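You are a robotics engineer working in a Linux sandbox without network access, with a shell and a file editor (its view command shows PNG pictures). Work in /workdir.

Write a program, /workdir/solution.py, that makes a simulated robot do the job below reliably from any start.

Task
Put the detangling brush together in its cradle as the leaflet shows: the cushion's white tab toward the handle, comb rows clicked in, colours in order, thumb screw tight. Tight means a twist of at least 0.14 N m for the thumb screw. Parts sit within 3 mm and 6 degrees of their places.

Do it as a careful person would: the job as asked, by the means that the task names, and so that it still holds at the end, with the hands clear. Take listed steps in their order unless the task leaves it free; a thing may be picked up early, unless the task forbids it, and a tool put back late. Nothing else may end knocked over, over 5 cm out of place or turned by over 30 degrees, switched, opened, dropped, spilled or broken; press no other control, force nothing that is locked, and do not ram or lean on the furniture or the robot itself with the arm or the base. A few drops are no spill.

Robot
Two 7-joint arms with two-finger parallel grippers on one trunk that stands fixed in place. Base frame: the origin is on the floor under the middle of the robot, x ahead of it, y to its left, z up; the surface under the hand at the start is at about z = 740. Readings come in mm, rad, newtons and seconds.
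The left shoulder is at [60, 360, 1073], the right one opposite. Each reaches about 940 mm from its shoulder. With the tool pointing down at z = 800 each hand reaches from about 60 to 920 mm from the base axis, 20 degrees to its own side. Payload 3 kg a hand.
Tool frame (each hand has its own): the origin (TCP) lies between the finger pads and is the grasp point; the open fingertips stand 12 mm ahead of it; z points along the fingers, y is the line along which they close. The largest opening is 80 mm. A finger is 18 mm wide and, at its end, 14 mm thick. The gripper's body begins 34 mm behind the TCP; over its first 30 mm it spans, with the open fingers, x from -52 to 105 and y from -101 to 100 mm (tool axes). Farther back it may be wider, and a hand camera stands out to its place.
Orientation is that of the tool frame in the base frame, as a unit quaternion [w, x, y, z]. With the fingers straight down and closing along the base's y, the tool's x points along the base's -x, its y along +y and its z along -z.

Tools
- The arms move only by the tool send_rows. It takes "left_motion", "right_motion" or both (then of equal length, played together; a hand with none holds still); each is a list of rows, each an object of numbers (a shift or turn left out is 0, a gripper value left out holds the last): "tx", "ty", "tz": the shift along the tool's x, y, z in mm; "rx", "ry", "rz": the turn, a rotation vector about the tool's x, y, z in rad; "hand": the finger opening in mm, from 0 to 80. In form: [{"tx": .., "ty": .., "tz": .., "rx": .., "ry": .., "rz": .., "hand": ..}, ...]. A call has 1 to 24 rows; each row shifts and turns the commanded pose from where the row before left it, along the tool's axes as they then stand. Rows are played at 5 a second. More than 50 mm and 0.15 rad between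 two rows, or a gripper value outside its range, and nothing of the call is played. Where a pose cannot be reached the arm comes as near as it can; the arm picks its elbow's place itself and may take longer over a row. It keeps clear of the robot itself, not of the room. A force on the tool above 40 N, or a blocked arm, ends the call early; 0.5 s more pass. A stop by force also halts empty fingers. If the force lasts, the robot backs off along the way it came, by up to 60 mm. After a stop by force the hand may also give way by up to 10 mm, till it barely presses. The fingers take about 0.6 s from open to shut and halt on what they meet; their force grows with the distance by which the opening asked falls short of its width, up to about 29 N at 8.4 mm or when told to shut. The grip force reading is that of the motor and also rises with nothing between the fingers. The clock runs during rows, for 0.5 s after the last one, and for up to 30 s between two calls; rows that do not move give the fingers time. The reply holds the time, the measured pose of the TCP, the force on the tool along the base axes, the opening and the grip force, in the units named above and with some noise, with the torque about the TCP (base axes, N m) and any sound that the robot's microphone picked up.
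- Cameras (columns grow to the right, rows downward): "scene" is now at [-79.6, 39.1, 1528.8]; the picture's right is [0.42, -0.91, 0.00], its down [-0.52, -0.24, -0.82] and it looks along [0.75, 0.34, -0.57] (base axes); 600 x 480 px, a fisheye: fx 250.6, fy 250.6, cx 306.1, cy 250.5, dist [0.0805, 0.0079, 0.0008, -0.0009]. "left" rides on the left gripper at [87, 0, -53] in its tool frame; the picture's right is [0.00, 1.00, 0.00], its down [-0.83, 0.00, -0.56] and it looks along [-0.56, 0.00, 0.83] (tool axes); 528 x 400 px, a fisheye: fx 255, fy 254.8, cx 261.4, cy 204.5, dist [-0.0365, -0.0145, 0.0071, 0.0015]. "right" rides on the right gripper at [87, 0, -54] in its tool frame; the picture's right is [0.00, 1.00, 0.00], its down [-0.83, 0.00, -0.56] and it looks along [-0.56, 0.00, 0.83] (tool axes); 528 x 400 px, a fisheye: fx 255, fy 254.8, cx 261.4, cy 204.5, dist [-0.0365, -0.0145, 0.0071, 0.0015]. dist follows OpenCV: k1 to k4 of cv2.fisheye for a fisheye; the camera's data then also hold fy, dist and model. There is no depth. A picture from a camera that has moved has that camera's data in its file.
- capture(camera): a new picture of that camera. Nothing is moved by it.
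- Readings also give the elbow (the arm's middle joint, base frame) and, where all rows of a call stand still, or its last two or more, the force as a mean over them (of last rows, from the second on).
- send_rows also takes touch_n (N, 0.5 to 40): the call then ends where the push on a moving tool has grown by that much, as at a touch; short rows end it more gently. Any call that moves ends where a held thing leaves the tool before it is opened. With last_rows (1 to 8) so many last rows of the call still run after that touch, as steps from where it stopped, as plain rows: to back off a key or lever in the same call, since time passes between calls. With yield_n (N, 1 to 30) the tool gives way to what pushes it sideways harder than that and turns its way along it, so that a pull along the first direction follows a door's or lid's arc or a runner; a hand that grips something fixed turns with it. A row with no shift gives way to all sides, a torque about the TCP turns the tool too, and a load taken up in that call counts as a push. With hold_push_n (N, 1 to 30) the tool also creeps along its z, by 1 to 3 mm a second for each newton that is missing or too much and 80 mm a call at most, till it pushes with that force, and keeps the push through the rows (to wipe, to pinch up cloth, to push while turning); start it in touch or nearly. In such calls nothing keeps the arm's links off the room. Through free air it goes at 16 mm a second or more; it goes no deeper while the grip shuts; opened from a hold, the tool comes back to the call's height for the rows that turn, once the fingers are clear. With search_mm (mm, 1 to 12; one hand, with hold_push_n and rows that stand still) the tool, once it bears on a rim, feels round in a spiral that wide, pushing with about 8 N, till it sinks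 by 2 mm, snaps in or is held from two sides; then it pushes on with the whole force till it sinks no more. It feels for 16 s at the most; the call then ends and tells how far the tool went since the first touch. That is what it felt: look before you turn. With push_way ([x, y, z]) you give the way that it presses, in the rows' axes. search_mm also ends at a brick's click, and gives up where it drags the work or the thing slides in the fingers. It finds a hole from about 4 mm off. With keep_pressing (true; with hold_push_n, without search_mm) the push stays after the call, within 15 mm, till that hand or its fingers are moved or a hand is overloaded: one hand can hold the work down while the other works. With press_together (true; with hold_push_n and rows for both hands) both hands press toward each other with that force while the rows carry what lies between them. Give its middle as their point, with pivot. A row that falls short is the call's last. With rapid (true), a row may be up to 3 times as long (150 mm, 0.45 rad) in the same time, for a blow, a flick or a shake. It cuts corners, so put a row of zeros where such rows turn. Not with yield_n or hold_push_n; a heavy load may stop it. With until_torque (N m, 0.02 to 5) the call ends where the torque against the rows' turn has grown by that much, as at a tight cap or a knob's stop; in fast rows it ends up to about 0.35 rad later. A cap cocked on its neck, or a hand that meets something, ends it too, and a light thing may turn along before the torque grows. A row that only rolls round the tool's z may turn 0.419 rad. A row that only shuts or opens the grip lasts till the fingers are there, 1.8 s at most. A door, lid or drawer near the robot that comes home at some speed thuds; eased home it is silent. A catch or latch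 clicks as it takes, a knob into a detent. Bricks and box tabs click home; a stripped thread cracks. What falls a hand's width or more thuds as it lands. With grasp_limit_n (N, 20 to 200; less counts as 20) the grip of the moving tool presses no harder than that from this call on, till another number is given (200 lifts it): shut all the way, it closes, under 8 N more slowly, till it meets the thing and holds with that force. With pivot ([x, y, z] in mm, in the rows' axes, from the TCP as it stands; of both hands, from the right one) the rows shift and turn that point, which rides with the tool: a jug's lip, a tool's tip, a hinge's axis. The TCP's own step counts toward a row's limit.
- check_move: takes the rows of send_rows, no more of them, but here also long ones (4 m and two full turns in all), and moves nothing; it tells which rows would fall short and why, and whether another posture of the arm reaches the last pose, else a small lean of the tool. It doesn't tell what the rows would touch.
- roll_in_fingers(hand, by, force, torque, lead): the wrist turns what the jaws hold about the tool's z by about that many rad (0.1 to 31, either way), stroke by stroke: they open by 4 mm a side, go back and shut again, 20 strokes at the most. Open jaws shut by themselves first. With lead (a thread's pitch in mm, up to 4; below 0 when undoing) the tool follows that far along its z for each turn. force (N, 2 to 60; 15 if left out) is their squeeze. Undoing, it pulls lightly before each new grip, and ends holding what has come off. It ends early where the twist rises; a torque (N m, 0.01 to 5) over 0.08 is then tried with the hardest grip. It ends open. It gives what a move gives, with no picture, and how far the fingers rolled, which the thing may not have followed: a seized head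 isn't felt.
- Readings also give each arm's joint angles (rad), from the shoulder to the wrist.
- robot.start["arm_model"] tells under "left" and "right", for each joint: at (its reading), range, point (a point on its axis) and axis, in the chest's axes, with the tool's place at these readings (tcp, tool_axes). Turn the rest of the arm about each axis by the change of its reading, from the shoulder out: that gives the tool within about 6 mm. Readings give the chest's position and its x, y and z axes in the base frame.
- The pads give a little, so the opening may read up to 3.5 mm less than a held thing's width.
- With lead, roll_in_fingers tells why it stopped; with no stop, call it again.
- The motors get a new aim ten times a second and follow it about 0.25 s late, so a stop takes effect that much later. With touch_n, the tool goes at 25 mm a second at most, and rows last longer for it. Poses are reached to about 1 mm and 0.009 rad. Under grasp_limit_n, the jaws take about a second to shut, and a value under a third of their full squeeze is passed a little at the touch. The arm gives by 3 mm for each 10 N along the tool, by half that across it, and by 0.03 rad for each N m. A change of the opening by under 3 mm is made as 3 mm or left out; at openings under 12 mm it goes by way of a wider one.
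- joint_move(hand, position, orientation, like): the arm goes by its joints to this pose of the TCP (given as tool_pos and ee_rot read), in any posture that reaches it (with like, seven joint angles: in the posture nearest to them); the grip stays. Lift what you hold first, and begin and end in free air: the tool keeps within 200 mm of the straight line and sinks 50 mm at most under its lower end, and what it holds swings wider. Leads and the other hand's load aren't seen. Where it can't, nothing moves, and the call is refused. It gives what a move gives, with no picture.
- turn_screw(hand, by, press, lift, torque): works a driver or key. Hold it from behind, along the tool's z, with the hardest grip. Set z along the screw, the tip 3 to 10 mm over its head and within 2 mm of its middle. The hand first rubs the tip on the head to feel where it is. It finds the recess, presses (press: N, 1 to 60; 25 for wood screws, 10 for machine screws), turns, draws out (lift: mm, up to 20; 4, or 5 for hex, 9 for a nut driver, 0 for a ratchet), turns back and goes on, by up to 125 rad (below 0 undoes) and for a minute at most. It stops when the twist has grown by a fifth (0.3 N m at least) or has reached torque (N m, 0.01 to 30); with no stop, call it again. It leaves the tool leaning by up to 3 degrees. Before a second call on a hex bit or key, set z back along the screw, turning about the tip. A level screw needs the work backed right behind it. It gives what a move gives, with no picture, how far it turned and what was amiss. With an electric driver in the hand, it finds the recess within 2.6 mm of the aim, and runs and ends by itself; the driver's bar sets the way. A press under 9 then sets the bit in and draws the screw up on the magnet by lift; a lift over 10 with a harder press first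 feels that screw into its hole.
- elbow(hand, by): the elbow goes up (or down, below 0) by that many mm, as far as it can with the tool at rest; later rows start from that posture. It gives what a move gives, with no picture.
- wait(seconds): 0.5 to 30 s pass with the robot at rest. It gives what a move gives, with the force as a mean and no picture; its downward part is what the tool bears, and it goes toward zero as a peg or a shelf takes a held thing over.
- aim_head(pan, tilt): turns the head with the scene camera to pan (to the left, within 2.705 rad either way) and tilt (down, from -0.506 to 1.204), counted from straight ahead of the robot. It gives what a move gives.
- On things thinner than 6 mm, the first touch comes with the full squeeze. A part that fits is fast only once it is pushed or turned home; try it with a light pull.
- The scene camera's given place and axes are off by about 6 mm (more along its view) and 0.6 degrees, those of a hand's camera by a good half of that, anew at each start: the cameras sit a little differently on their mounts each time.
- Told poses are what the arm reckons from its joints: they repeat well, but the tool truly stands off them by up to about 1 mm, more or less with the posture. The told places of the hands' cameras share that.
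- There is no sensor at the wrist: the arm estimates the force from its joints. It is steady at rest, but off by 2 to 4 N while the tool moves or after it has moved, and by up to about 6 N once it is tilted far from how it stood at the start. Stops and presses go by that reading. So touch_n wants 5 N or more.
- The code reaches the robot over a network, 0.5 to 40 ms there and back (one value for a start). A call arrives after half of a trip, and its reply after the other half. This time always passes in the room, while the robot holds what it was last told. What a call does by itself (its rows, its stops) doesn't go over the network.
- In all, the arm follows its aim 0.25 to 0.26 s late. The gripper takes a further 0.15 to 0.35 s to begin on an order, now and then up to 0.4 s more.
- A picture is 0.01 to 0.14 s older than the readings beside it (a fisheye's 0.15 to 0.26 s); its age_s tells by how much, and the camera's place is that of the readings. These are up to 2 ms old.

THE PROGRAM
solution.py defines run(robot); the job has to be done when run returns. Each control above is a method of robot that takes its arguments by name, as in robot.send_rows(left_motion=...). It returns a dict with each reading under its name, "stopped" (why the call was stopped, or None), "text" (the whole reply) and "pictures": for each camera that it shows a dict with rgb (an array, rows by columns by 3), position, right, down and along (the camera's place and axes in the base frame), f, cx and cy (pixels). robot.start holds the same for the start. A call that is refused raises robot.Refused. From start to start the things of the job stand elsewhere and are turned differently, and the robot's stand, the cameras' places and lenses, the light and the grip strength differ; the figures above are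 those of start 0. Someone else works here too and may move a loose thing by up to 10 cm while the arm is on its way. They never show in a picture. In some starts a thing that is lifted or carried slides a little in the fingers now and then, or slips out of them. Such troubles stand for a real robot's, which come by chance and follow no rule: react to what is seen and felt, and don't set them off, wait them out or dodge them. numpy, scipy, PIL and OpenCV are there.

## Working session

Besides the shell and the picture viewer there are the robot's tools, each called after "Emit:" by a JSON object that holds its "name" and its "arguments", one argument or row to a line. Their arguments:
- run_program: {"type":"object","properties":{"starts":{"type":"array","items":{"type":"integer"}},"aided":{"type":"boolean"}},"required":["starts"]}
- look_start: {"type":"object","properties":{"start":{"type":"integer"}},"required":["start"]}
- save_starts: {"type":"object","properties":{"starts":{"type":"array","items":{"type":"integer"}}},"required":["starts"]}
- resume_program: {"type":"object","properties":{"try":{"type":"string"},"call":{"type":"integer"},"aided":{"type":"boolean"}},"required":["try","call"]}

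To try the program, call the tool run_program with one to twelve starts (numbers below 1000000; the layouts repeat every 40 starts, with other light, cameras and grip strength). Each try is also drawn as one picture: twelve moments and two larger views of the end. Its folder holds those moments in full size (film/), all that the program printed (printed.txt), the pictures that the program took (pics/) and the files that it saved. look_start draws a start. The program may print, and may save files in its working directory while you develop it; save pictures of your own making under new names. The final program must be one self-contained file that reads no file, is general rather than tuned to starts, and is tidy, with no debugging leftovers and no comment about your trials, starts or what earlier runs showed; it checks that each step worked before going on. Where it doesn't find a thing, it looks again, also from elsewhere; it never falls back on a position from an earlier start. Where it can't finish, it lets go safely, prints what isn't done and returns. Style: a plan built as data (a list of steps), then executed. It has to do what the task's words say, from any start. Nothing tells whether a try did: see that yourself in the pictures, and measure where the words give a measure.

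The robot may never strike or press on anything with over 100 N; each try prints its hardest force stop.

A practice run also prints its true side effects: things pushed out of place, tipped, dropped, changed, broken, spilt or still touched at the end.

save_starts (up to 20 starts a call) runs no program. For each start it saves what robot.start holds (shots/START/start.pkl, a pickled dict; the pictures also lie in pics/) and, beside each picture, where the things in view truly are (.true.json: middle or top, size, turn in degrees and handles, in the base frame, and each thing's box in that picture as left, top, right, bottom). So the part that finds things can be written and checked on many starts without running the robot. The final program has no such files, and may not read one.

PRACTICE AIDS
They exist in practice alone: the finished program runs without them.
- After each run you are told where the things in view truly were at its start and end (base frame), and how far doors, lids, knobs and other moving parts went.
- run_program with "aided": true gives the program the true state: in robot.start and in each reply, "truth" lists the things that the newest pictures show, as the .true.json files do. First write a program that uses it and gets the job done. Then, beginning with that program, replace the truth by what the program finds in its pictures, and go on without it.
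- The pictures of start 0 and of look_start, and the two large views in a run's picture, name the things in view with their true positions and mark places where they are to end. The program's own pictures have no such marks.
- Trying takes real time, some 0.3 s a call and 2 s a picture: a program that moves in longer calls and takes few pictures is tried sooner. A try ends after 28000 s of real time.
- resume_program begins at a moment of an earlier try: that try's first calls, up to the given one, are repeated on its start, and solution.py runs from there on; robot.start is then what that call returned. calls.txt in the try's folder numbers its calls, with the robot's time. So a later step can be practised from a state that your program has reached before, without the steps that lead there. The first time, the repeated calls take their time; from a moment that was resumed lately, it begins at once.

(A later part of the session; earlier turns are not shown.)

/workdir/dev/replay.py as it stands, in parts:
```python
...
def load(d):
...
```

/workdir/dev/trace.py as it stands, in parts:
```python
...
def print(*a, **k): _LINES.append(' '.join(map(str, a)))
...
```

```bash
cd /workdir && cat dev/src/d_vision.py
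```

```text
# ---------------------------------------------------------------- pictures

WOOD = np.array([188.0, 156.0, 112.0])      # every picture is balanced so that the table has this colour

BAND = 10.0                                 # width of the border round a thing that should not have its tone

# tone: middle and half width of the hue, then the ranges of saturation and value
TONES = {
    'red': (3, 11, (0.42, 1.5), (0.12, 2.0)),
    'orange': (23, 8, (0.64, 1.5), (0.42, 2.0)),
    'yellow': (49, 9, (0.48, 1.5), (0.20, 2.0)),
    'green': (112, 40, (0.22, 1.5), (0.10, 2.0)),
    'blue': (213, 32, (0.22, 1.5), (0.12, 2.0)),
    'pink': (-16, 20, (0.24, 0.66), (0.15, 2.0)),
    'purple': (277, 30, (0.14, 1.5), (0.08, 2.0)),
    'brown': (21, 8, (0.30, 0.80), (0.05, 0.62)),
    'black': (0, 400, (-1.0, 0.32), (-1.0, 0.40)),
    'white': (0, 400, (-1.0, 0.23), (0.45, 2.0)),
    'steel': (0, 400, (-1.0, 0.38), (0.10, 0.62)),
    'shaded pink': (-10, 22, (0.24, 0.85), (0.03, 2.0)),
    'shaded steel': (0, 400, (-1.0, 0.45), (0.10, 0.62)),
    'wood': (34, 9, (0.20, 0.68), (0.25, 2.0)),
}


def ramp(values, width):
    return np.clip(values / width + 0.5, 0, 1)


def sample(image, pixels):
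    """Values of an image at fractional pixels."""
    if not pixels.size:
        return np.zeros(pixels.shape[:-1] + image.shape[2:])
    flat = pixels.reshape(1, -1, 2).astype(np.float32)
    parts = [cv2.remap(image, flat[:, start:start + 30000], None, cv2.INTER_LINEAR, borderMode=cv2.BORDER_REPLICATE)[0]
             for start in range(0, flat.shape[1], 30000)]
    return np.concatenate(parts).reshape(pixels.shape[:-1] + image.shape[2:])


class View:
    """One picture of a hand camera. `mount` is that camera's correction, shared by all its views."""

    def __init__(self, picture, tool, opening, mount):
        self.lens = picture
        self.tool, self.opening, self.mount = tool, opening, mount
        axes = np.column_stack([picture['right'], picture['down'], picture['along']])
        self.told = pose(picture['position'], Rotation.from_matrix(axes).as_matrix())
        self.clear = self.clear_pixels()
        self.rgb = self.balanced(np.asarray(picture['rgb'], np.float32))
        self.hsv = cv2.cvtColor(cv2.GaussianBlur(self.rgb, (0, 0), 0.6) / 255, cv2.COLOR_RGB2HSV)
        self.smooth = cv2.GaussianBlur(np.sqrt(self.rgb + 6) * 16, (0, 0), 0.6)
        self.maps = {}

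    def camera(self, mount=None):
        return self.told @ small_pose(self.mount if mount is None else mount)

    def project(self, points, mount=None):
        local = apply(inverse(self.camera(mount)), points)
        spread = np.maximum(np.hypot(local[..., 0], local[..., 1]), 1e-9)
        angle = np.minimum(np.arctan2(spread, local[..., 2]), 1.5)
        bent = angle * np.polyval([*self.lens['dist'][::-1], 1.0], angle ** 2) / spread
        return np.stack([self.lens['cx'] + self.lens['f'] * bent * local[..., 0],
                         self.lens['cy'] + self.lens['fy'] * bent * local[..., 1]], -1)

    def paint(self, image, corners, value=1):
        """Fill the outlines of convex bodies, each given by its corners in the base frame."""
        for points in corners:
            pixels = np.clip(self.project(points), -2000, 2000)
            cv2.fillConvexPoly(image, cv2.convexHull(np.round(pixels * 16).astype(np.int32)), value, shift=4)
        return image

    def clear_pixels(self):
        """1 where the picture shows the room and not the lens's rim, the gripper or its fingers."""
        rows, columns = self.lens['rgb'].shape[:2]
        v, u = np.mgrid[:rows, :columns]
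        u, v = (u - self.lens['cx']) / self.lens['f'], (v - self.lens['cy']) / self.lens['f']
        clear = ((np.hypot(u, v) < 0.99) & (v < 0.66 - 0.28 * u ** 2)).astype(np.uint8)
        pieces = [shell(np.subtract(low, 0.6), np.add(high, 0.6), 50) + LEFT * self.opening / 2 for low, high in FINGER]
        return self.paint(clear, [apply(self.tool, piece * (1, side, 1)) for piece in pieces for side in (-1, 1)], 0)

    def balanced(self, rgb):
        h, s, v = cv2.split(cv2.cvtColor(rgb / 255, cv2.COLOR_RGB2HSV))
        wood = (self.clear > 0) & (np.abs(h - 36) < 11) & (np.abs(s - 0.42) < 0.2) & (v > 0.25)
        return rgb * (WOOD / np.median(rgb[wood], axis=0)).astype(np.float32) if wood.sum() > 2000 else rgb

    def likeness(self, tone):
        """From 0 to 1, how much each pixel has this tone."""
        if tone not in self.maps:
            hue, width, (pale, vivid), (dark, bright) = TONES[tone]
            h, s, v = cv2.split(self.hsv)
            if pale > 0.4:      # glare pales a vivid colour, but brightens it as well
                s = s * np.clip(2.2 * v - 0.5, 1.0, max(1.2, pale / 0.43))
            self.maps[tone] = (ramp(width - np.abs(wrap(h - hue)), 6) * ramp(s - pale, 0.12) * ramp(vivid - s, 0.12)
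                               * ramp(v - dark, 0.12) * ramp(bright - v, 0.12)).astype(np.float32)
        return self.maps[tone]

    def shows(self, pixels):
        inside = ((pixels > 1) & (pixels < np.array(self.clear.shape[::-1]) - 2)).all(-1)
        return inside & (sample(self.clear, pixels) > 0)


class Thing:
    """A shape at a pose. `slack` is how far a fit may move it: three shifts and three turns along `axes`."""

    def __init__(self, shape, where, slack=None, axes=LEVEL):
        self.shape, self.pose, self.axes = shape, where, axes
        self.slack = None if slack is None else np.array(slack, float)

    @property
    def middle(self):
        return apply(self.pose, self.shape.box.mean(0))

    def corners(self):
        return [apply(self.pose, points) for points in self.shape.corners]

    def skin(self, every=1):
        return apply(self.pose, self.shape.skin[0][::every])

    def distance(self, points):
        return self.shape.distance(apply(inverse(self.pose), points))

    def hides(self, points, eye):
        local = inverse(self.pose)
        starts = apply(local, points)
        return self.shape.blocks_rays(starts, unit(apply(local, eye) - starts), near=1.0)

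    def overlap(self, view):
        """From 0 to 1, how well the outline covers a patch of the thing's tone; None if it is out of view."""
        pixels = view.project(apply(self.pose, self.shape.body))
        if view.shows(pixels).mean() < 0.6:
            return None
        scale = view.lens['f'] / np.linalg.norm(view.camera()[:3, 3] - self.middle)
        inside, band = stamp(pixels[:, ::-1], view.clear.shape, self.shape.spacing / 2 * scale, BAND * scale)
        band *= 1 - cv2.dilate(inside, np.ones((3, 3), np.uint8), iterations=round(1.5 * scale))
        like = view.likeness(self.shape.tone) * view.clear
        return float((like * inside).sum() / ((inside * view.clear).sum() + 1.5 * (like * band).sum()))

    def support(self, view, others=()):
        """From 0 to 1, the share of the thing's visible edges that the view bears out."""
        points, _, found, weight = match_edges(view, self, others, 1.5)
        misses = np.linalg.norm(view.project(apply(self.pose, points)) - found, axis=1)
        return float(((weight > 0.08) & (misses < 1.0)).sum() / max(len(points), 20))

    def marks(self, view):
        """From 0 to 1, how well the view shows the thing's pieces of another tone where they should be."""
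        points, tones = self.shape.skin
        marked = tones != self.shape.tone
        if not marked.any():
            return 0.0
        points = apply(self.pose, points[marked])
        pixels = view.project(points[~self.hides(points, view.camera()[:3, 3])])
        return float((sample(view.likeness(tones[marked][0]), pixels) * view.shows(pixels)).sum() / (len(pixels) + 20))


def stamp(spots, size, spacing, width):
    """Masks of the area that these spots dot and of a band round it."""
    spots = np.round(spots).astype(int)
    spots = spots[((spots >= 0) & (spots < size)).all(1)]
    inside = np.zeros(size, np.uint8)
    inside[spots[:, 0], spots[:, 1]] = 1
    close, wide = (np.ones((2 * round(reach) + 1,) * 2, np.uint8) for reach in (spacing / 2 + 0.2, width))
    inside = cv2.morphologyEx(inside, cv2.MORPH_CLOSE, close)
    return inside.astype(np.float32), (cv2.dilate(inside, wide) - inside).astype(np.float32)


def sightings(view, shape, rest, centre, spans, grain, turns):
    """Slide and turn a shape's outline over the surface at `centre`: (overlap, pose), the best first."""
    points = apply(resting(shape, rest, np.zeros(3)), shape.body)
    level = points[:, 2].mean()
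    cells = lattice(*[np.arange(-span, span, grain) for span in spans], level)
    pixels = view.project(centre + cells)
    like = sample(view.likeness(shape.tone), pixels) * view.shows(pixels)
    if like.sum() * grain ** 2 < 80:
        return []
    sight = view.camera()[:3, 3] - centre
    parallax = (level - points[:, 2:]) * sight[:2] / sight[2]
    size = int((np.linalg.norm(points[:, :2], axis=1).max() + np.abs(parallax).max() + BAND) / grain) + 1
    found = []
    for yaw in range(0, 360, turns):
        spots = (points[:, :2] @ turn('z', yaw)[:2, :2].T + parallax) / grain + size
        inside, band = stamp(spots, (2 * size + 1,) * 2, shape.spacing / 2 / grain, BAND / grain)
        covered, spilt = (cv2.filter2D(like, -1, mask, borderType=cv2.BORDER_CONSTANT) for mask in (inside, band))
        overlap = covered / (inside.sum() + spilt)
        for _ in range(8):
            best = np.unravel_index(overlap.argmax(), overlap.shape)
            if overlap[best] < 0.15:
                break
            place = centre + cells[best] * (1, 1, 0)
            found.append((float(overlap[best]), resting(shape, turn('z', yaw) @ rest, place)))
            cv2.circle(overlap, tuple(map(int, best[::-1])), size, 0, -1)
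    return ranked(found)


def tumbled(views, shape, place):
    """Poses in any turn, over a place, at which a shape's outline covers its tone in all views: (overlap, pose)."""
    size = np.linalg.norm(np.ptp(shape.box, axis=0))
    across = np.arange(-size / 2 - 50, size / 2 + 50, 3)
    cells = place + np.stack([lattice(across, across, z) for z in range(0, 100, 3)])
    likes = [view.likeness(shape.tone) * view.clear for view in views]
    filled = np.all([sample(like, view.project(cells)) > 0.5 for view, like in zip(views, likes)], 0)
    labels, count = ndimage.label(filled)
    if not count:
        return []
    weights = np.exp(-((cells - place)[..., :2] ** 2).sum(-1) / 60 ** 2)
    centre = cells[labels == 1 + np.bincount(labels.ravel(), weights.ravel())[1:].argmax()].mean(0)
    grain = np.sqrt(len(shape.body)) * shape.spacing / 52
    side = int(1.6 * size / grain)
    crops = []
    for view, like in zip(views, likes):
        cell = grain * view.lens['f'] / np.linalg.norm(view.camera()[:3, 3] - centre)
        corner = view.project(centre) - cell * side / 2
        pixels = corner + cell * (np.moveaxis(np.indices((side, side)), 0, -1) + 0.5)
        widened = cv2.dilate(like, np.ones((2 * int(cell / 3) + 1,) * 2, np.uint8))
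        crops.append((view, corner, cell, sample(widened, pixels), view.shows(pixels)))
    random, middle = np.random.default_rng(0), shape.body.mean(0)
    points = random.permutation(shape.body)[:600] - middle

    def overlaps(steps):
        placed, total = points @ Rotation.from_rotvec(-steps[:, 3:]).as_matrix() + steps[:, None, :3], 0.0
        for view, corner, cell, patch, seen in crops:
            masks = np.zeros((len(steps), side, side), bool)
            spots = np.clip((view.project(placed) - corner) / cell, 0, side - 1).astype(int)
            masks[(np.arange(len(steps)), *spots.T)] = True
            total += (masks * patch).sum((1, 2)) / np.maximum(masks * seen, patch).sum((1, 2)).clip(1) / len(views)
        return total

    steps = np.column_stack([random.normal(centre, size / 30, (1500, 3)), Rotation.random(1500, random).as_rotvec()])
    steps = steps[np.argsort(-overlaps(steps))[:80]]
    best = overlaps(steps)
    for stride in np.geomspace(1, 0.12, 110):
        tried = steps + stride * random.normal(0, [size / 20] * 3 + [0.14] * 3, steps.shape)
        result = overlaps(tried)
        steps[result > best], best = tried[result > best], np.maximum(result, best)
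    return [(overlap, small_pose(step) @ pose(-middle)) for overlap, step in zip(best, steps)]


def ranked(entries):
    return sorted(entries, key=lambda entry: -entry[0])


def distinct(entries, differ, count):
    """The best few entries that differ from all better ones."""
    taken = []
    for entry in ranked(entries):
        if len(taken) < count and all(differ(entry, other) for other in taken):
            taken.append(entry)
    return taken


def match_edges(view, thing, others, reach):
    """Look across each visible edge of a thing for the step in the picture.

    Returns the edge points (own frame), their normals and found places in the picture, and a weight each.
    """
    eye = view.camera()[:3, 3]
    points, tangents, across, owner, rim = thing.shape.visible_edges(apply(inverse(thing.pose), eye))
    world = apply(thing.pose, points)
    pixels = view.project(world)
    along = unit(view.project(apply(thing.pose, points + 0.2 * tangents)) - pixels)
    normals = along[:, ::-1] * (1, -1)
    outward = view.project(apply(thing.pose, points + 0.2 * across)) - pixels
    normals *= np.where((normals * outward).sum(1) < 0, -1, 1)[:, None]
    keep = view.shows(pixels + 2 * normals) & view.shows(pixels - 2 * normals)
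    for other in others:
        keep[keep] = ~other.hides(world[keep], eye)
    points, pixels, along, normals, owner, rim = (c[keep] for c in (points, pixels, along, normals, owner, rim))
    if not len(points):
        return points, normals, pixels, np.zeros(0)

    offsets = np.arange(-reach - 2.5, reach + 2.6, 0.5)
    grid = (pixels[:, None, None] + offsets[None, :, None, None] * normals[:, None, None]
            + np.array([-1.0, 0, 1])[None, None, :, None] * along[:, None, None])
    profile = sample(view.smooth, grid).mean(2)
    step = np.linalg.norm(profile[:, 2:] - profile[:, :-2], axis=2)
    tones = np.array([block.tone for block in thing.shape.blocks])[owner]
    like = np.zeros(profile.shape[:2])
    for tone in set(tones):
        like[tones == tone] = sample(view.likeness(tone), grid[tones == tone]).mean(2)
    before, middle, after = step[:, 2:-4], step[:, 3:-3], step[:, 4:-2]
    inner, outer = like[:, :-8], like[:, 8:]
    fits = np.where(rim[:, None], np.clip(inner - outer, 0, 1) + 0.05 * inner, 0.5 * np.maximum(inner, outer) + 0.05)
    places = offsets[4:-4]
    score = ((middle >= before) & (middle > after)) * middle / (middle + 12) * fits
    best = (score * np.exp(-0.5 * (places / reach) ** 2)).argmax(1)
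    pick = np.arange(len(best)), best
    bend = np.minimum(before[pick] - 2 * middle[pick] + after[pick], -1e-6)
    found = places[best] + 0.25 * np.clip((before[pick] - after[pick]) / bend, -1, 1)
    return points, normals, pixels + found[:, None] * normals, score[pick]


def fit(thing, views, others=(), reaches=(5, 3, 2, 1.5), mount_slack=None):
    """Move a thing till its edges lie on those in the views; with `mount_slack`, the camera's mount too."""
    start, mount = thing.pose, views[0].mount
    slack = np.concatenate([thing.slack, mount_slack or []])
    state = np.concatenate([np.zeros(6), mount if mount_slack else []])
    probes = np.diag([0.01] * 3 + [1e-4] * 3)

    def misses(view, points, normals, found, step=0.0, shift=0.0):
        placed = apply(nudged(start, state[:6] + step, thing.axes), points)
        return ((view.project(placed, view.mount + shift) - found) * normals).sum(1)

    for reach in reaches:
        matches = [(view, *match_edges(view, thing, others, reach)) for view in views]
        for _ in range(3):
            matrix, vector = np.diag(slack ** -2.0), -state / slack ** 2
            for *match, weight in matches:
                miss = misses(*match)
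                slopes = [(misses(*match, step=probe) - miss) / probe.sum() for probe in probes]
                if mount_slack:
                    slopes += [(misses(*match, shift=probe) - miss) / probe.sum() for probe in probes]
                trusted = np.array(slopes) * weight / (1 + (miss / (0.4 * reach)) ** 2) ** 2
                matrix += trusted @ np.transpose(slopes)
                vector -= trusted @ miss
            state += np.linalg.solve(matrix, vector)
            if mount_slack:
                mount[:] = state[6:]
        thing.pose = nudged(start, state[:6], thing.axes)
    return thing
```

```bash
cd /workdir && cat > dev/durs.py <<'EOF'
import sys
L=[l.split() for l in open(f'runs/{sys.argv[1]}/calls.txt') if l[0].isdigit()]
a,b=int(sys.argv[2]),int(sys.argv[3]); last=0; out=[]
for l in L:
    n,t=int(l[0]),float(l[1])
    if a<=n<=b: out.append(f'\n{n}:C' if l[3]=='capture' else f"{t-last:.1f}{'' if l[3]=='send_rows' else l[3][0]}{'*'+' '.join(l[4:]) if len(l)>4 else ''}")
    last=t
print(' '.join(out))
EOF
head -3 runs/033_start124/calls.txt; ./py dev/durs.py 033_start124 60 700; cat runs/033_start124/printed.txt
./py - <<'EOF'
import pickle,glob,numpy as np
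rows=[]
for d in sorted(glob.glob('runs/029_*')+glob.glob('runs/031_*')+glob.glob('runs/027_*')):
    L=pickle.load(open(d+'/log.pkl','rb'))
    for n,(name,a,r) in enumerate(L):
        for h in('left','right'):
            if h+'_contact_force' in r and name!='capture':
                f=np.linalg.norm(r[h+'_contact_force'])
                if f>29: rows.append((round(f,1),d[5:],n,name,{k:v for k,v in a.items() if 'motion' not in k and k!='push_way'},r[h+'_contact_force'],r['stopped']))
for r in sorted(rows,key=lambda r:-r[0])[:14]: print(r)
EOF
```

```text
1 0.1 s capture
2 0.1 s capture
3 2.6 s send_rows
0.9 
61:C 4.9 1.9 3.2 0.9 22.9 1.0 
68:C 4.4 0.9 
71:C 5.9 0.9 
74:C 2.8 1.9 1.8 1.8 1.2 3.3 0.9 
82:C 1.1 2.7 0.9 
86:C 1.0 2.7 1.8 1.9 1.3 1.2 0.9 
94:C 3.3 1.0 
97:C 6.4 0.9 
100:C 5.9 0.8 0.9 
104:C 2.6 1.1 0.9 
108:C 3.9 2.8 0.7 0.9 
113:C 6.1 4.6 0.9 
117:C 3.0 1.9 2.0 1.3 1.3 3.3 1.7 3.3 1.4 1.1 2.5 1.0 
130:C 1.8 1.9 1.9 1.5 1.1 3.0 1.0 0.9 3.2 1.5 1.2 1.0 1.5 0.9 0.9 
146:C 2.1 1.9 1.7 1.6 1.2 1.7 1.0 
154:C 1.0 2.5 1.0 
158:C 1.0 4.0 1.8 2.1 1.4 1.1 0.9 
166:C 1.2 3.0 0.9 0.9 
171:C 7.5 0.9 
174:C 9.0 0.9 
177:C 2.8 1.9 1.8 1.8 0.8 5.5 1.7 0.7 3.4 1.3 1.1 0.9 5.4 0.9 0.9 0.9 
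194:C 1.8 0.9 
197:C 1.8 1.9 1.7 1.6 1.0 2.9 1.0 0.7 3.1 1.5 1.1 1.0 1.6 0.9 0.9 
213:C 2.2 1.9 1.7 1.6 1.4 1.5 0.9 
221:C 1.0 2.5 1.0 
225:C 1.0 3.6 1.1 1.7 2.3 1.3 1.1 0.9 
234:C 1.2 3.2 0.8j 3.0 2.9 0.9 
241:C 5.1 0.9 
244:C 6.1 3.4 1.3j 5.2 1.8 0.9 
251:C 3.0 1.9 2.0 2.0 1.1 2.7 1.1 3.3 1.6 1.1 1.7 1.0 
264:C 1.8 1.9 1.8 1.5 1.0 3.2 0.9 0.8 3.2 1.5 1.2 1.0 1.5 0.9 0.9 
280:C 2.4 2.0 1.7 1.7 1.5 1.5 0.9 
288:C 1.1 2.5 0.9 
292:C 1.3 3.9 1.7 2.4 1.4 1.1 0.9 
300:C 1.1 3.1 1.1 1.1j 3.6 5.5 1.6 
308:C 4.8 0.9 
311:C 5.0 1.0 
314:C 3.5 2.0 1.7 2.0 1.7 2.3 2.7 3.4 1.5 1.1 1.3 3.5 1.0j 3.6 0.9 
330:C 1.8 2.0 1.9 2.0 1.0 3.0 0.9 0.9 3.1 1.6 1.1 1.0 1.5 0.9 1.0 
346:C 3.2 1.0 
349:C 2.0 2.0 1.7 1.5 1.0 3.0 0.9 0.9 3.2 1.3 1.1 1.0 1.5 0.9 1.0 
365:C 3.6 1.0 
368:C 2.4 2.0 1.9 1.5 1.1 2.9 0.9 0.7 3.2 1.3 1.1 1.0 1.5 1.0 0.9 
384:C 2.1 1.9 1.8 1.5 1.4 1.5 1.0 
392:C 1.1 2.5 0.9 
396:C 1.0 4.0 1.7 1.8 1.3 1.1 1.0 
404:C 1.1 3.3 5.6j 2.6 0.9 
410:C 5.3 0.9 
413:C 3.8 3.7 1.5j 3.7 1.1 1.3 0.9 
421:C 3.3 1.9 1.7 2.1 0.8 3.7 0.8 3.3 1.3 1.2 0.9 5.3 1.0 0.9 0.9 
437:C 1.9 2.0 1.7 1.5 1.1 2.9 0.9 0.7 3.0 1.5 1.1 1.0 1.6 0.9 0.9 
453:C 2.3 1.9 1.8 1.3 1.4 1.6 0.9 
461:C 1.2 2.5 0.9 
465:C 1.1 3.9 1.7 1.9 1.3 1.1 1.0 
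473:C 1.1 3.9 1.6j 3.7 3.3 0.9 
480:C 4.0 1.2 0.9 
484:C 2.1 3.1 4.1 1.0 
489:C 1.9 2.0 1.7 1.5 2.3 3.1 2.7 1.0 
498:C 1.1 2.6 0.9 
502:C 1.3 3.1 1.8 1.9 1.3 1.2 0.9 
510:C 1.4 3.2 1.0j 4.3 1.7 
516:C 1.6 2.8 0.7 0.9 
521:C 2.1 3.1 2.3 0.9 
526:C 1.8 1.9 1.7 1.6 1.6 2.7 2.8 3.3 1.3 1.1 1.3 5.4 0.9 1.2 0.9 
542:C 1.5 1.9 1.7 1.6 1.4 3.2 1.0 
550:C 1.0 2.4 0.9 
554:C 1.0 3.8 1.7 1.7 1.4 1.1 0.9 
562:C 2.2 0.7 1.0 
566:C 3.2 0.7 6.6r 2.0 6.3r 1.9 6.3r 2.0 6.6r 1.9 6.4r 1.9 6.3r 1.9 6.4r 1.9 6.3r 2.0 0.9r 1.3 6.3r 2.0 6.4r 1.9 6.3r 1.9 6.4r 1.9 6.3r 2.0 6.3r 1.9 6.3r 2.0 6.3r 2.0 6.4r 1.9 6.3r 1.9 6.4r 1.9 6.3r 2.0 6.3r 1.9 6.4r 1.9 6.3r 1.9 6.4r 1.9 6.3r 2.0 6.3r 1.9 6.4r 1.9 6.3r 1.9 6.4r 1.9 6.3r 1.9 6.5r 2.1 6.4r 1.9 6.4r 2.0 6.6r 2.0 6.3r 1.9 6.3r 2.0 6.3r 1.9 6.4r 1.9 6.3r 2.0 6.3r 1.9 6.5r 1.9 6.3r 1.9 6.4r 1.9 11.9r 1.0 12.4r 1.1 1.6 3.3 1.5 1.1 1.3 0.9 
667:C 1.0 3.2 0.9 
671:C 2.4 3.1 1.0j
The brush is together and its screw is tight.
```

```bash
cd /workdir && ./py dev/durs.py 030_start103 480 800 | tail -8; grep -n -B2 -A2 "^585 " runs/033_start124/calls.txt; for d in runs/030_* runs/033_*; do echo -n "$d: "; ./py dev/durs.py $(basename $d) 0 2000 | grep -oE " [0-4]\.[0-9]r" | tr '\n' ' '; echo; done
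cat > solution.py <<'EOF'
def run(robot):
    print(robot.start['text'][:2500])
    r = robot.capture(camera='right')
EOF
```

```text
481:C 2.6 1.9 2.5 1.5 1.5 2.5 1.9 3.3 1.3 1.1 1.0 5.3 0.9 1.1 0.9 
497:C 1.2 1.9 1.7 1.5 1.4 3.1 0.9 
505:C 1.0 2.2 0.9 
509:C 1.0 4.0 1.8 1.7 1.3 0.9 
516:C 2.2 0.7 0.9 
520:C 3.3 0.7 6.6r 1.9 6.6r 1.9 6.7r 1.9 6.6r 1.9 6.6r 1.9 6.6r 2.0 6.2r 2.0 6.6r 1.9 6.6r 1.9 6.6r 1.9 6.6r 1.9 6.3r 1.9 6.6r 1.9 6.6r 1.9 6.3r 1.9 6.6r 1.9 6.6r 1.9 6.6r 1.9 6.6r 1.9 6.3r 1.9 6.6r 2.0 6.6r 1.9 6.6r 1.9 6.6r 1.9 6.6r 1.9 6.6r 1.9 6.6r 1.9 6.4r 1.8 6.7r 1.8 6.7r 1.8 6.3r 2.0 6.6r 1.9 6.6r 1.9 6.6r 1.9 6.6r 1.9 6.6r 1.9 6.6r 1.9 6.6r 1.9 6.6r 2.0 6.6r 1.9 6.6r 1.9 6.6r 1.9 6.3r 1.9 12.7r 1.1 15.1r 1.1 1.5 3.3 1.5 0.9 1.4 0.9 
619:C 1.1 2.9 0.9 
623:C 2.7 3.1 0.8j
583-583 987.1 s roll_in_fingers
584-584 989.1 s send_rows
585:585 990.0 s roll_in_fingers
586-586 991.3 s send_rows
587-587 997.6 s roll_in_fingers
runs/030_start100: 
runs/030_start101: 
runs/030_start102: 
runs/030_start103: 
runs/030_start104: 
runs/030_start105: 
runs/030_start106: 
runs/030_start107: 
runs/030_start108: 
runs/030_start109: 
runs/030_start110: 
runs/030_start98: 
runs/033_start123: 
runs/033_start124:  0.9r 
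runs/033_start125: 
runs/033_start126: 
runs/033_start127: 
runs/033_start128: 
runs/033_start129: 
runs/033_start130: 
runs/033_start131: 
runs/033_start132: 
runs/033_start133: 
runs/033_start134: 
```

Emit:
{"name": "resume_program", "arguments": {
  "try": "033_start124",
  "call": 585,
  "aided": true
}}

```text
start 124: the program ran to its end; ended at 990 s after 1 calls; force stops 1, the hardest at 40 N; side effects: brush screw is still touched; picture: runs/034_start124/film.png
truly, at the start (base frame, mm): brush cushion middle [416.0, -30.0, 746.0], turned -177.0 degrees; brush frame middle [700.0, 158.0, 744.0], turned 2.0 degrees; red comb row middle [724.0, -268.0, 744.0], turned 172.0 degrees; orange comb row middle [623.0, -282.0, 744.0], turned 139.0 degrees; yellow comb row middle [580.0, 102.0, 744.0], turned -17.0 degrees; green comb row middle [737.0, 79.0, 744.0], turned -30.0 degrees; blue comb row middle [454.0, 143.0, 744.0], turned 42.0 degrees; thumb screw middle [777.0, -52.0, 751.0], turned 10.0 degrees; thumb nut middle [566.0, -372.0, 747.0], turned -90.0 degrees; thumb nut middle [626.0, -372.0, 747.0], turned -90.0 degrees; crank middle [723.0, -363.0, 759.0], turned -5.0 degrees; mill stand middle [631.0, -502.0, 810.0], turned -90.0 degrees; brush back middle [591.0, -88.0, 755.0], turned -90.0 degrees; hair towel middle [701.0, 339.0, 761.0], its own corners [[778.0, 415.0, 743.0], [710.0, 358.0, 743.0], [563.0, 393.0, 778.0], [666.0, 217.0, 746.0]], 28% lying open; bridge bar middle [746.0, -502.0, 745.0], turned -87.0 degrees
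truly, at the end (base frame, mm): brush cushion middle [592.0, -33.0, 763.0], turned -90.0 degrees; brush frame middle [592.0, -43.0, 766.0], turned -91.0 degrees; red comb row middle [592.0, 1.0, 777.0], turned -90.0 degrees; orange comb row middle [592.0, -15.0, 777.0], turned -91.0 degrees; yellow comb row middle [592.0, -31.0, 777.0], turned -90.0 degrees; green comb row middle [592.0, -47.0, 777.0], turned -90.0 degrees; blue comb row middle [592.0, -63.0, 777.0], turned -90.0 degrees; thumb screw middle [592.0, -95.0, 773.0], turned -136.0 degrees; brush back middle [592.0, -88.0, 756.0], turned -90.0 degrees; thumb nut middle [566.0, -372.0, 747.0], turned -90.0 degrees; thumb nut middle [626.0, -372.0, 747.0], turned -90.0 degrees; crank middle [723.0, -363.0, 759.0], turned -5.0 degrees; leaflet middle [924.0, -23.0, 873.0], turned -93.0 degrees; mill stand middle [631.0, -502.0, 810.0], turned -90.0 degrees; bridge bar middle [746.0, -502.0, 745.0], turned -87.0 degrees; hair towel middle [701.0, 339.0, 761.0], its own corners [[778.0, 415.0, 743.0], [710.0, 358.0, 743.0], [563.0, 393.0, 778.0], [666.0, 217.0, 746.0]], 28% lying open
time_s: 990.0
left_tool_pos: [349.9, 449.8, 1050.6]
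left_ee_rot: [0.0, 0.001, 1.0, 0.0]
left_contact_force: [0.5, -1.1, 0.5]
left_ft_torque: [0.08, 0.2, 0.05]
left_opening: 64.0
left_gripper_force: 0.1
left_joint angles: [-0.351, -0.787, 0.049, 2.819, 0.038, 1.108, -0.335]
left_elbow: [-94.0, 299.0, 1355.0]
right_tool_pos: [591.3, -94.6, 789.7]
right_ee_rot: [0.0, 0.866, -0.5, -0.004]
right_contact_force: [-2.4, -2.4, 2.0]
right_ft_torque: [-0.01, 0.1, -0.05]
right_opening: 21.4
right_gripper_force: 5.9
right_joint angles: [-0.023, 0.665, 0.473, 2.007, -0.515, 0.592, -1.295]
right_elbow: [314.1, -328.1, 1275.9]
chest position: [-0.0, -0.0, 1073.0]
chest axes: [[1.0, 0.0, 0.0001], [0.0, 1.0, 0.0], [-0.0001, 0.0, 1.0]]
head pan, tilt: [0.187, 0.766]
stops so far: 1, the hardest at 40 N
stopped: the force on the tool passed its limit at 40 N (the readings are from after the stop); the commanded pose is now the measured one
fingers rolled: 0.0
strokes: 0
```

```bash
cd /workdir && cp dev/final_b.py solution.py; ./py dev/durs.py 033_start133 470 560 | cut -c1-200; ./py dev/durs.py 033_start131 560 690 | cut -c1-200; grep -B8 -A3 "screw did not go home" runs/02[3-9]_*/trace.txt runs/031_*/trace.txt | cut -c1-250 | cut -d- -f2- | head -40
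```

```text
0.9 
471:C 2.0 1.9 1.7 1.5 1.5 3.1 1.9 3.3 1.5 1.2 1.0 2.1 0.7 0.9 
486:C 1.5 0.7 0.7 1.0 
491:C 1.4 1.9 1.9 1.3 1.4 3.9 1.6 
499:C 1.0 2.3 0.9 
503:C 1.0 2.0 17.1 1.7 1.1 1.1 3.4 2.3 3.3 1.5 1.1 1.1 3.6 1.3j 3.8 0.7 0.9 
521:C 1.3 1.9 1.7 1.3 1.4 3.1 0.9 
529:C 1.0 2.3 0.9 
533:C 1.0 3.7 1.7 1.8 1.3 1.1 0.9 
541:C 2.3 0.7 0.9 
545:C 3.2 0.7 6.3r 1.9 6.3r 1.9 6.4r 1.9 6.3r 1.9 6.3r 1.9 6.3r 1.9 6.5r
4.0 0.9 
562:C 3.7 1.0 
565:C 2.0 1.9 2.0 1.5 1.1 2.9 1.2 0.9 3.5 1.5 1.2 1.0 3.1 0.8 0.9 
581:C 1.4 2.0 1.7 1.6 1.4 3.2 0.9 
589:C 1.0 2.3 1.0 
593:C 1.1 1.8 17.1 1.8 1.1 1.2 3.4 2.3 3.5 1.4 1.1 1.3 3.7 1.1j 3.9 0.7 1.0 
611:C 1.4 1.9 2.0 1.5 1.5 3.1 1.0 
619:C 1.1 2.3 1.0 
623:C 1.2 2.0 17.1 1.7 1.2 1.1 4.3 3.1 3.3 1.6 1.1 1.2 3.5 0.8j 3.8 0.7 1.0 
641:C 1.3 2.0 1.9 1.5 1.5 3.2 1.0 
649:C 1.0 2.4 0.9 
653:C 1.1 2.0 5.2 1.5 1.3 1.0 
660:C 2.3 0.7 1.0 
664:C 3.4 0.7 6.4r 1.9 6.4r 1.9 6.4r 1.9 6.4r 1.9 6.4r 1.9 6.4r 2.0 6.4r 2.3 6.3r 2.0 6.6r 2.0 6.5r 2.0 6.3r 2.0 6.3r 2.0
   #521 approach -> REPLAN thumb screw [ 414.8 -108.8  750.1] r0/0 ov 0.98 sup 0.86 nv1 err [ 0.8  1.2 -0.9] ttilt 90
#521 t832 approach fit right w21.2 m5.0 lean 55 thumb screw [ 414.8 -108.8  750.1] r0/0 ov 0.98 sup 0.86 nv1 err [ 0.8  1.2 -0.9] ttilt 90
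   #530 pick -> op 20.3
   #534 sight: inhand [ 0.6  -0.13  1.2 ] [-0.2 -0.7  0. ] back [0.27 0.65] seat [-0.13  0.01] home [590.8 -53.6 788.7]
   #538 sight: inhand [ 1.12 -0.15  1.41] [ 0.1 -4.7  0. ] back [-0.03  0.17] seat [ 0.42 -0.  ] home [590.7 -53.9 789.3]
      #540 send_rows {'touch_n': 6.0} [591.0, -53.7, 797.6] F [0.7, -0.8, 1.7] op 20.4 ['stopped in row 9 (right hand): TOUCH']
      #541 send_rows {'hold_push_n': 6.0, 'search_mm': 3} [592.0, -56.6, 797.6] F [1.5, 1.7, 5.5] op 20.4 ['the right tool went since the first touch: [0.9, -2.8, -0.1]']
      #542 send_rows {'hold_push_n': 12.0} [592.0, -56.8, 797.5] F [-0.1, 0.7, 11.3] op 20.4 []
runs/029_start111/trace.txt:set the thumb screw in its hole: the thumb screw did not go home
#542 t874 lay_back op 20.4 held True
#552 t894 approach fit right w21.2 m5.0 lean 55 thumb screw [ 421.3 -110.3  750.1] r0/0  err [-1.7 -2.3 -0.9] ttilt 90
   #556 approach -> REPLAN thumb screw [ 423.6 -107.   750.1] r0/0 ov 0.96 sup 0.78 nv1 err [ 0.6  1.  -0.9] ttilt 90
-
   #561 approach -> REPLAN thumb screw [ 426.  -158.2  750.7] r0/0 ov 0.96 sup 0.86 nv1 err [ 0.   1.8 -0.3] ttilt 90
#561 t938 approach fit right w21.2 m5.0 lean 55 thumb screw [ 426.  -158.2  750.7] r0/0 ov 0.96 sup 0.86 nv1 err [ 0.   1.8 -0.3] ttilt 90
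   #570 pick -> op 20.5
   #574 sight: inhand [0.66 0.05 1.87] [-0.6 -0.  -0. ] back [-0.32  0.13] seat [-0.35  0.96] home [ 592.  -101.8  789.7]
   #578 sight: inhand [ 0.54 -0.03 -0.53] [-0.  1. -0.] back [0.09 1.14] seat [-1.11 -0.32] home [592.  -99.1 789.3]
      #580 send_rows {'touch_n': 6.0} [592.2, -99.4, 799.0] F [0.8, 0.4, -0.2] op 20.5 ['stopped in row 9 (right hand): TOUCH']
      #581 send_rows {'hold_push_n': 6.0, 'search_mm': 3} [595.0, -100.0, 799.0] F [0.0, 1.5, 5.2] op 20.5 ['the right tool went since the first touch: [2.6, -0.7, 0.1]']
      #582 send_rows {'hold_push_n': 12.0} [595.5, -100.1, 798.9] F [-0.8, 1.1, 11.9] op 20.5 []
runs/029_start96/trace.txt:set the thumb screw in its hole: the thumb screw did not go home
#582 t980 lay_back op 20.5 held True
#592 t1001 approach fit right w21.2 m5.0 lean 55 thumb screw [ 422.2 -158.8  750.7] r0/0  err [-0.8  1.2 -0.3] ttilt 90
   #600 pick -> op 20.5
```

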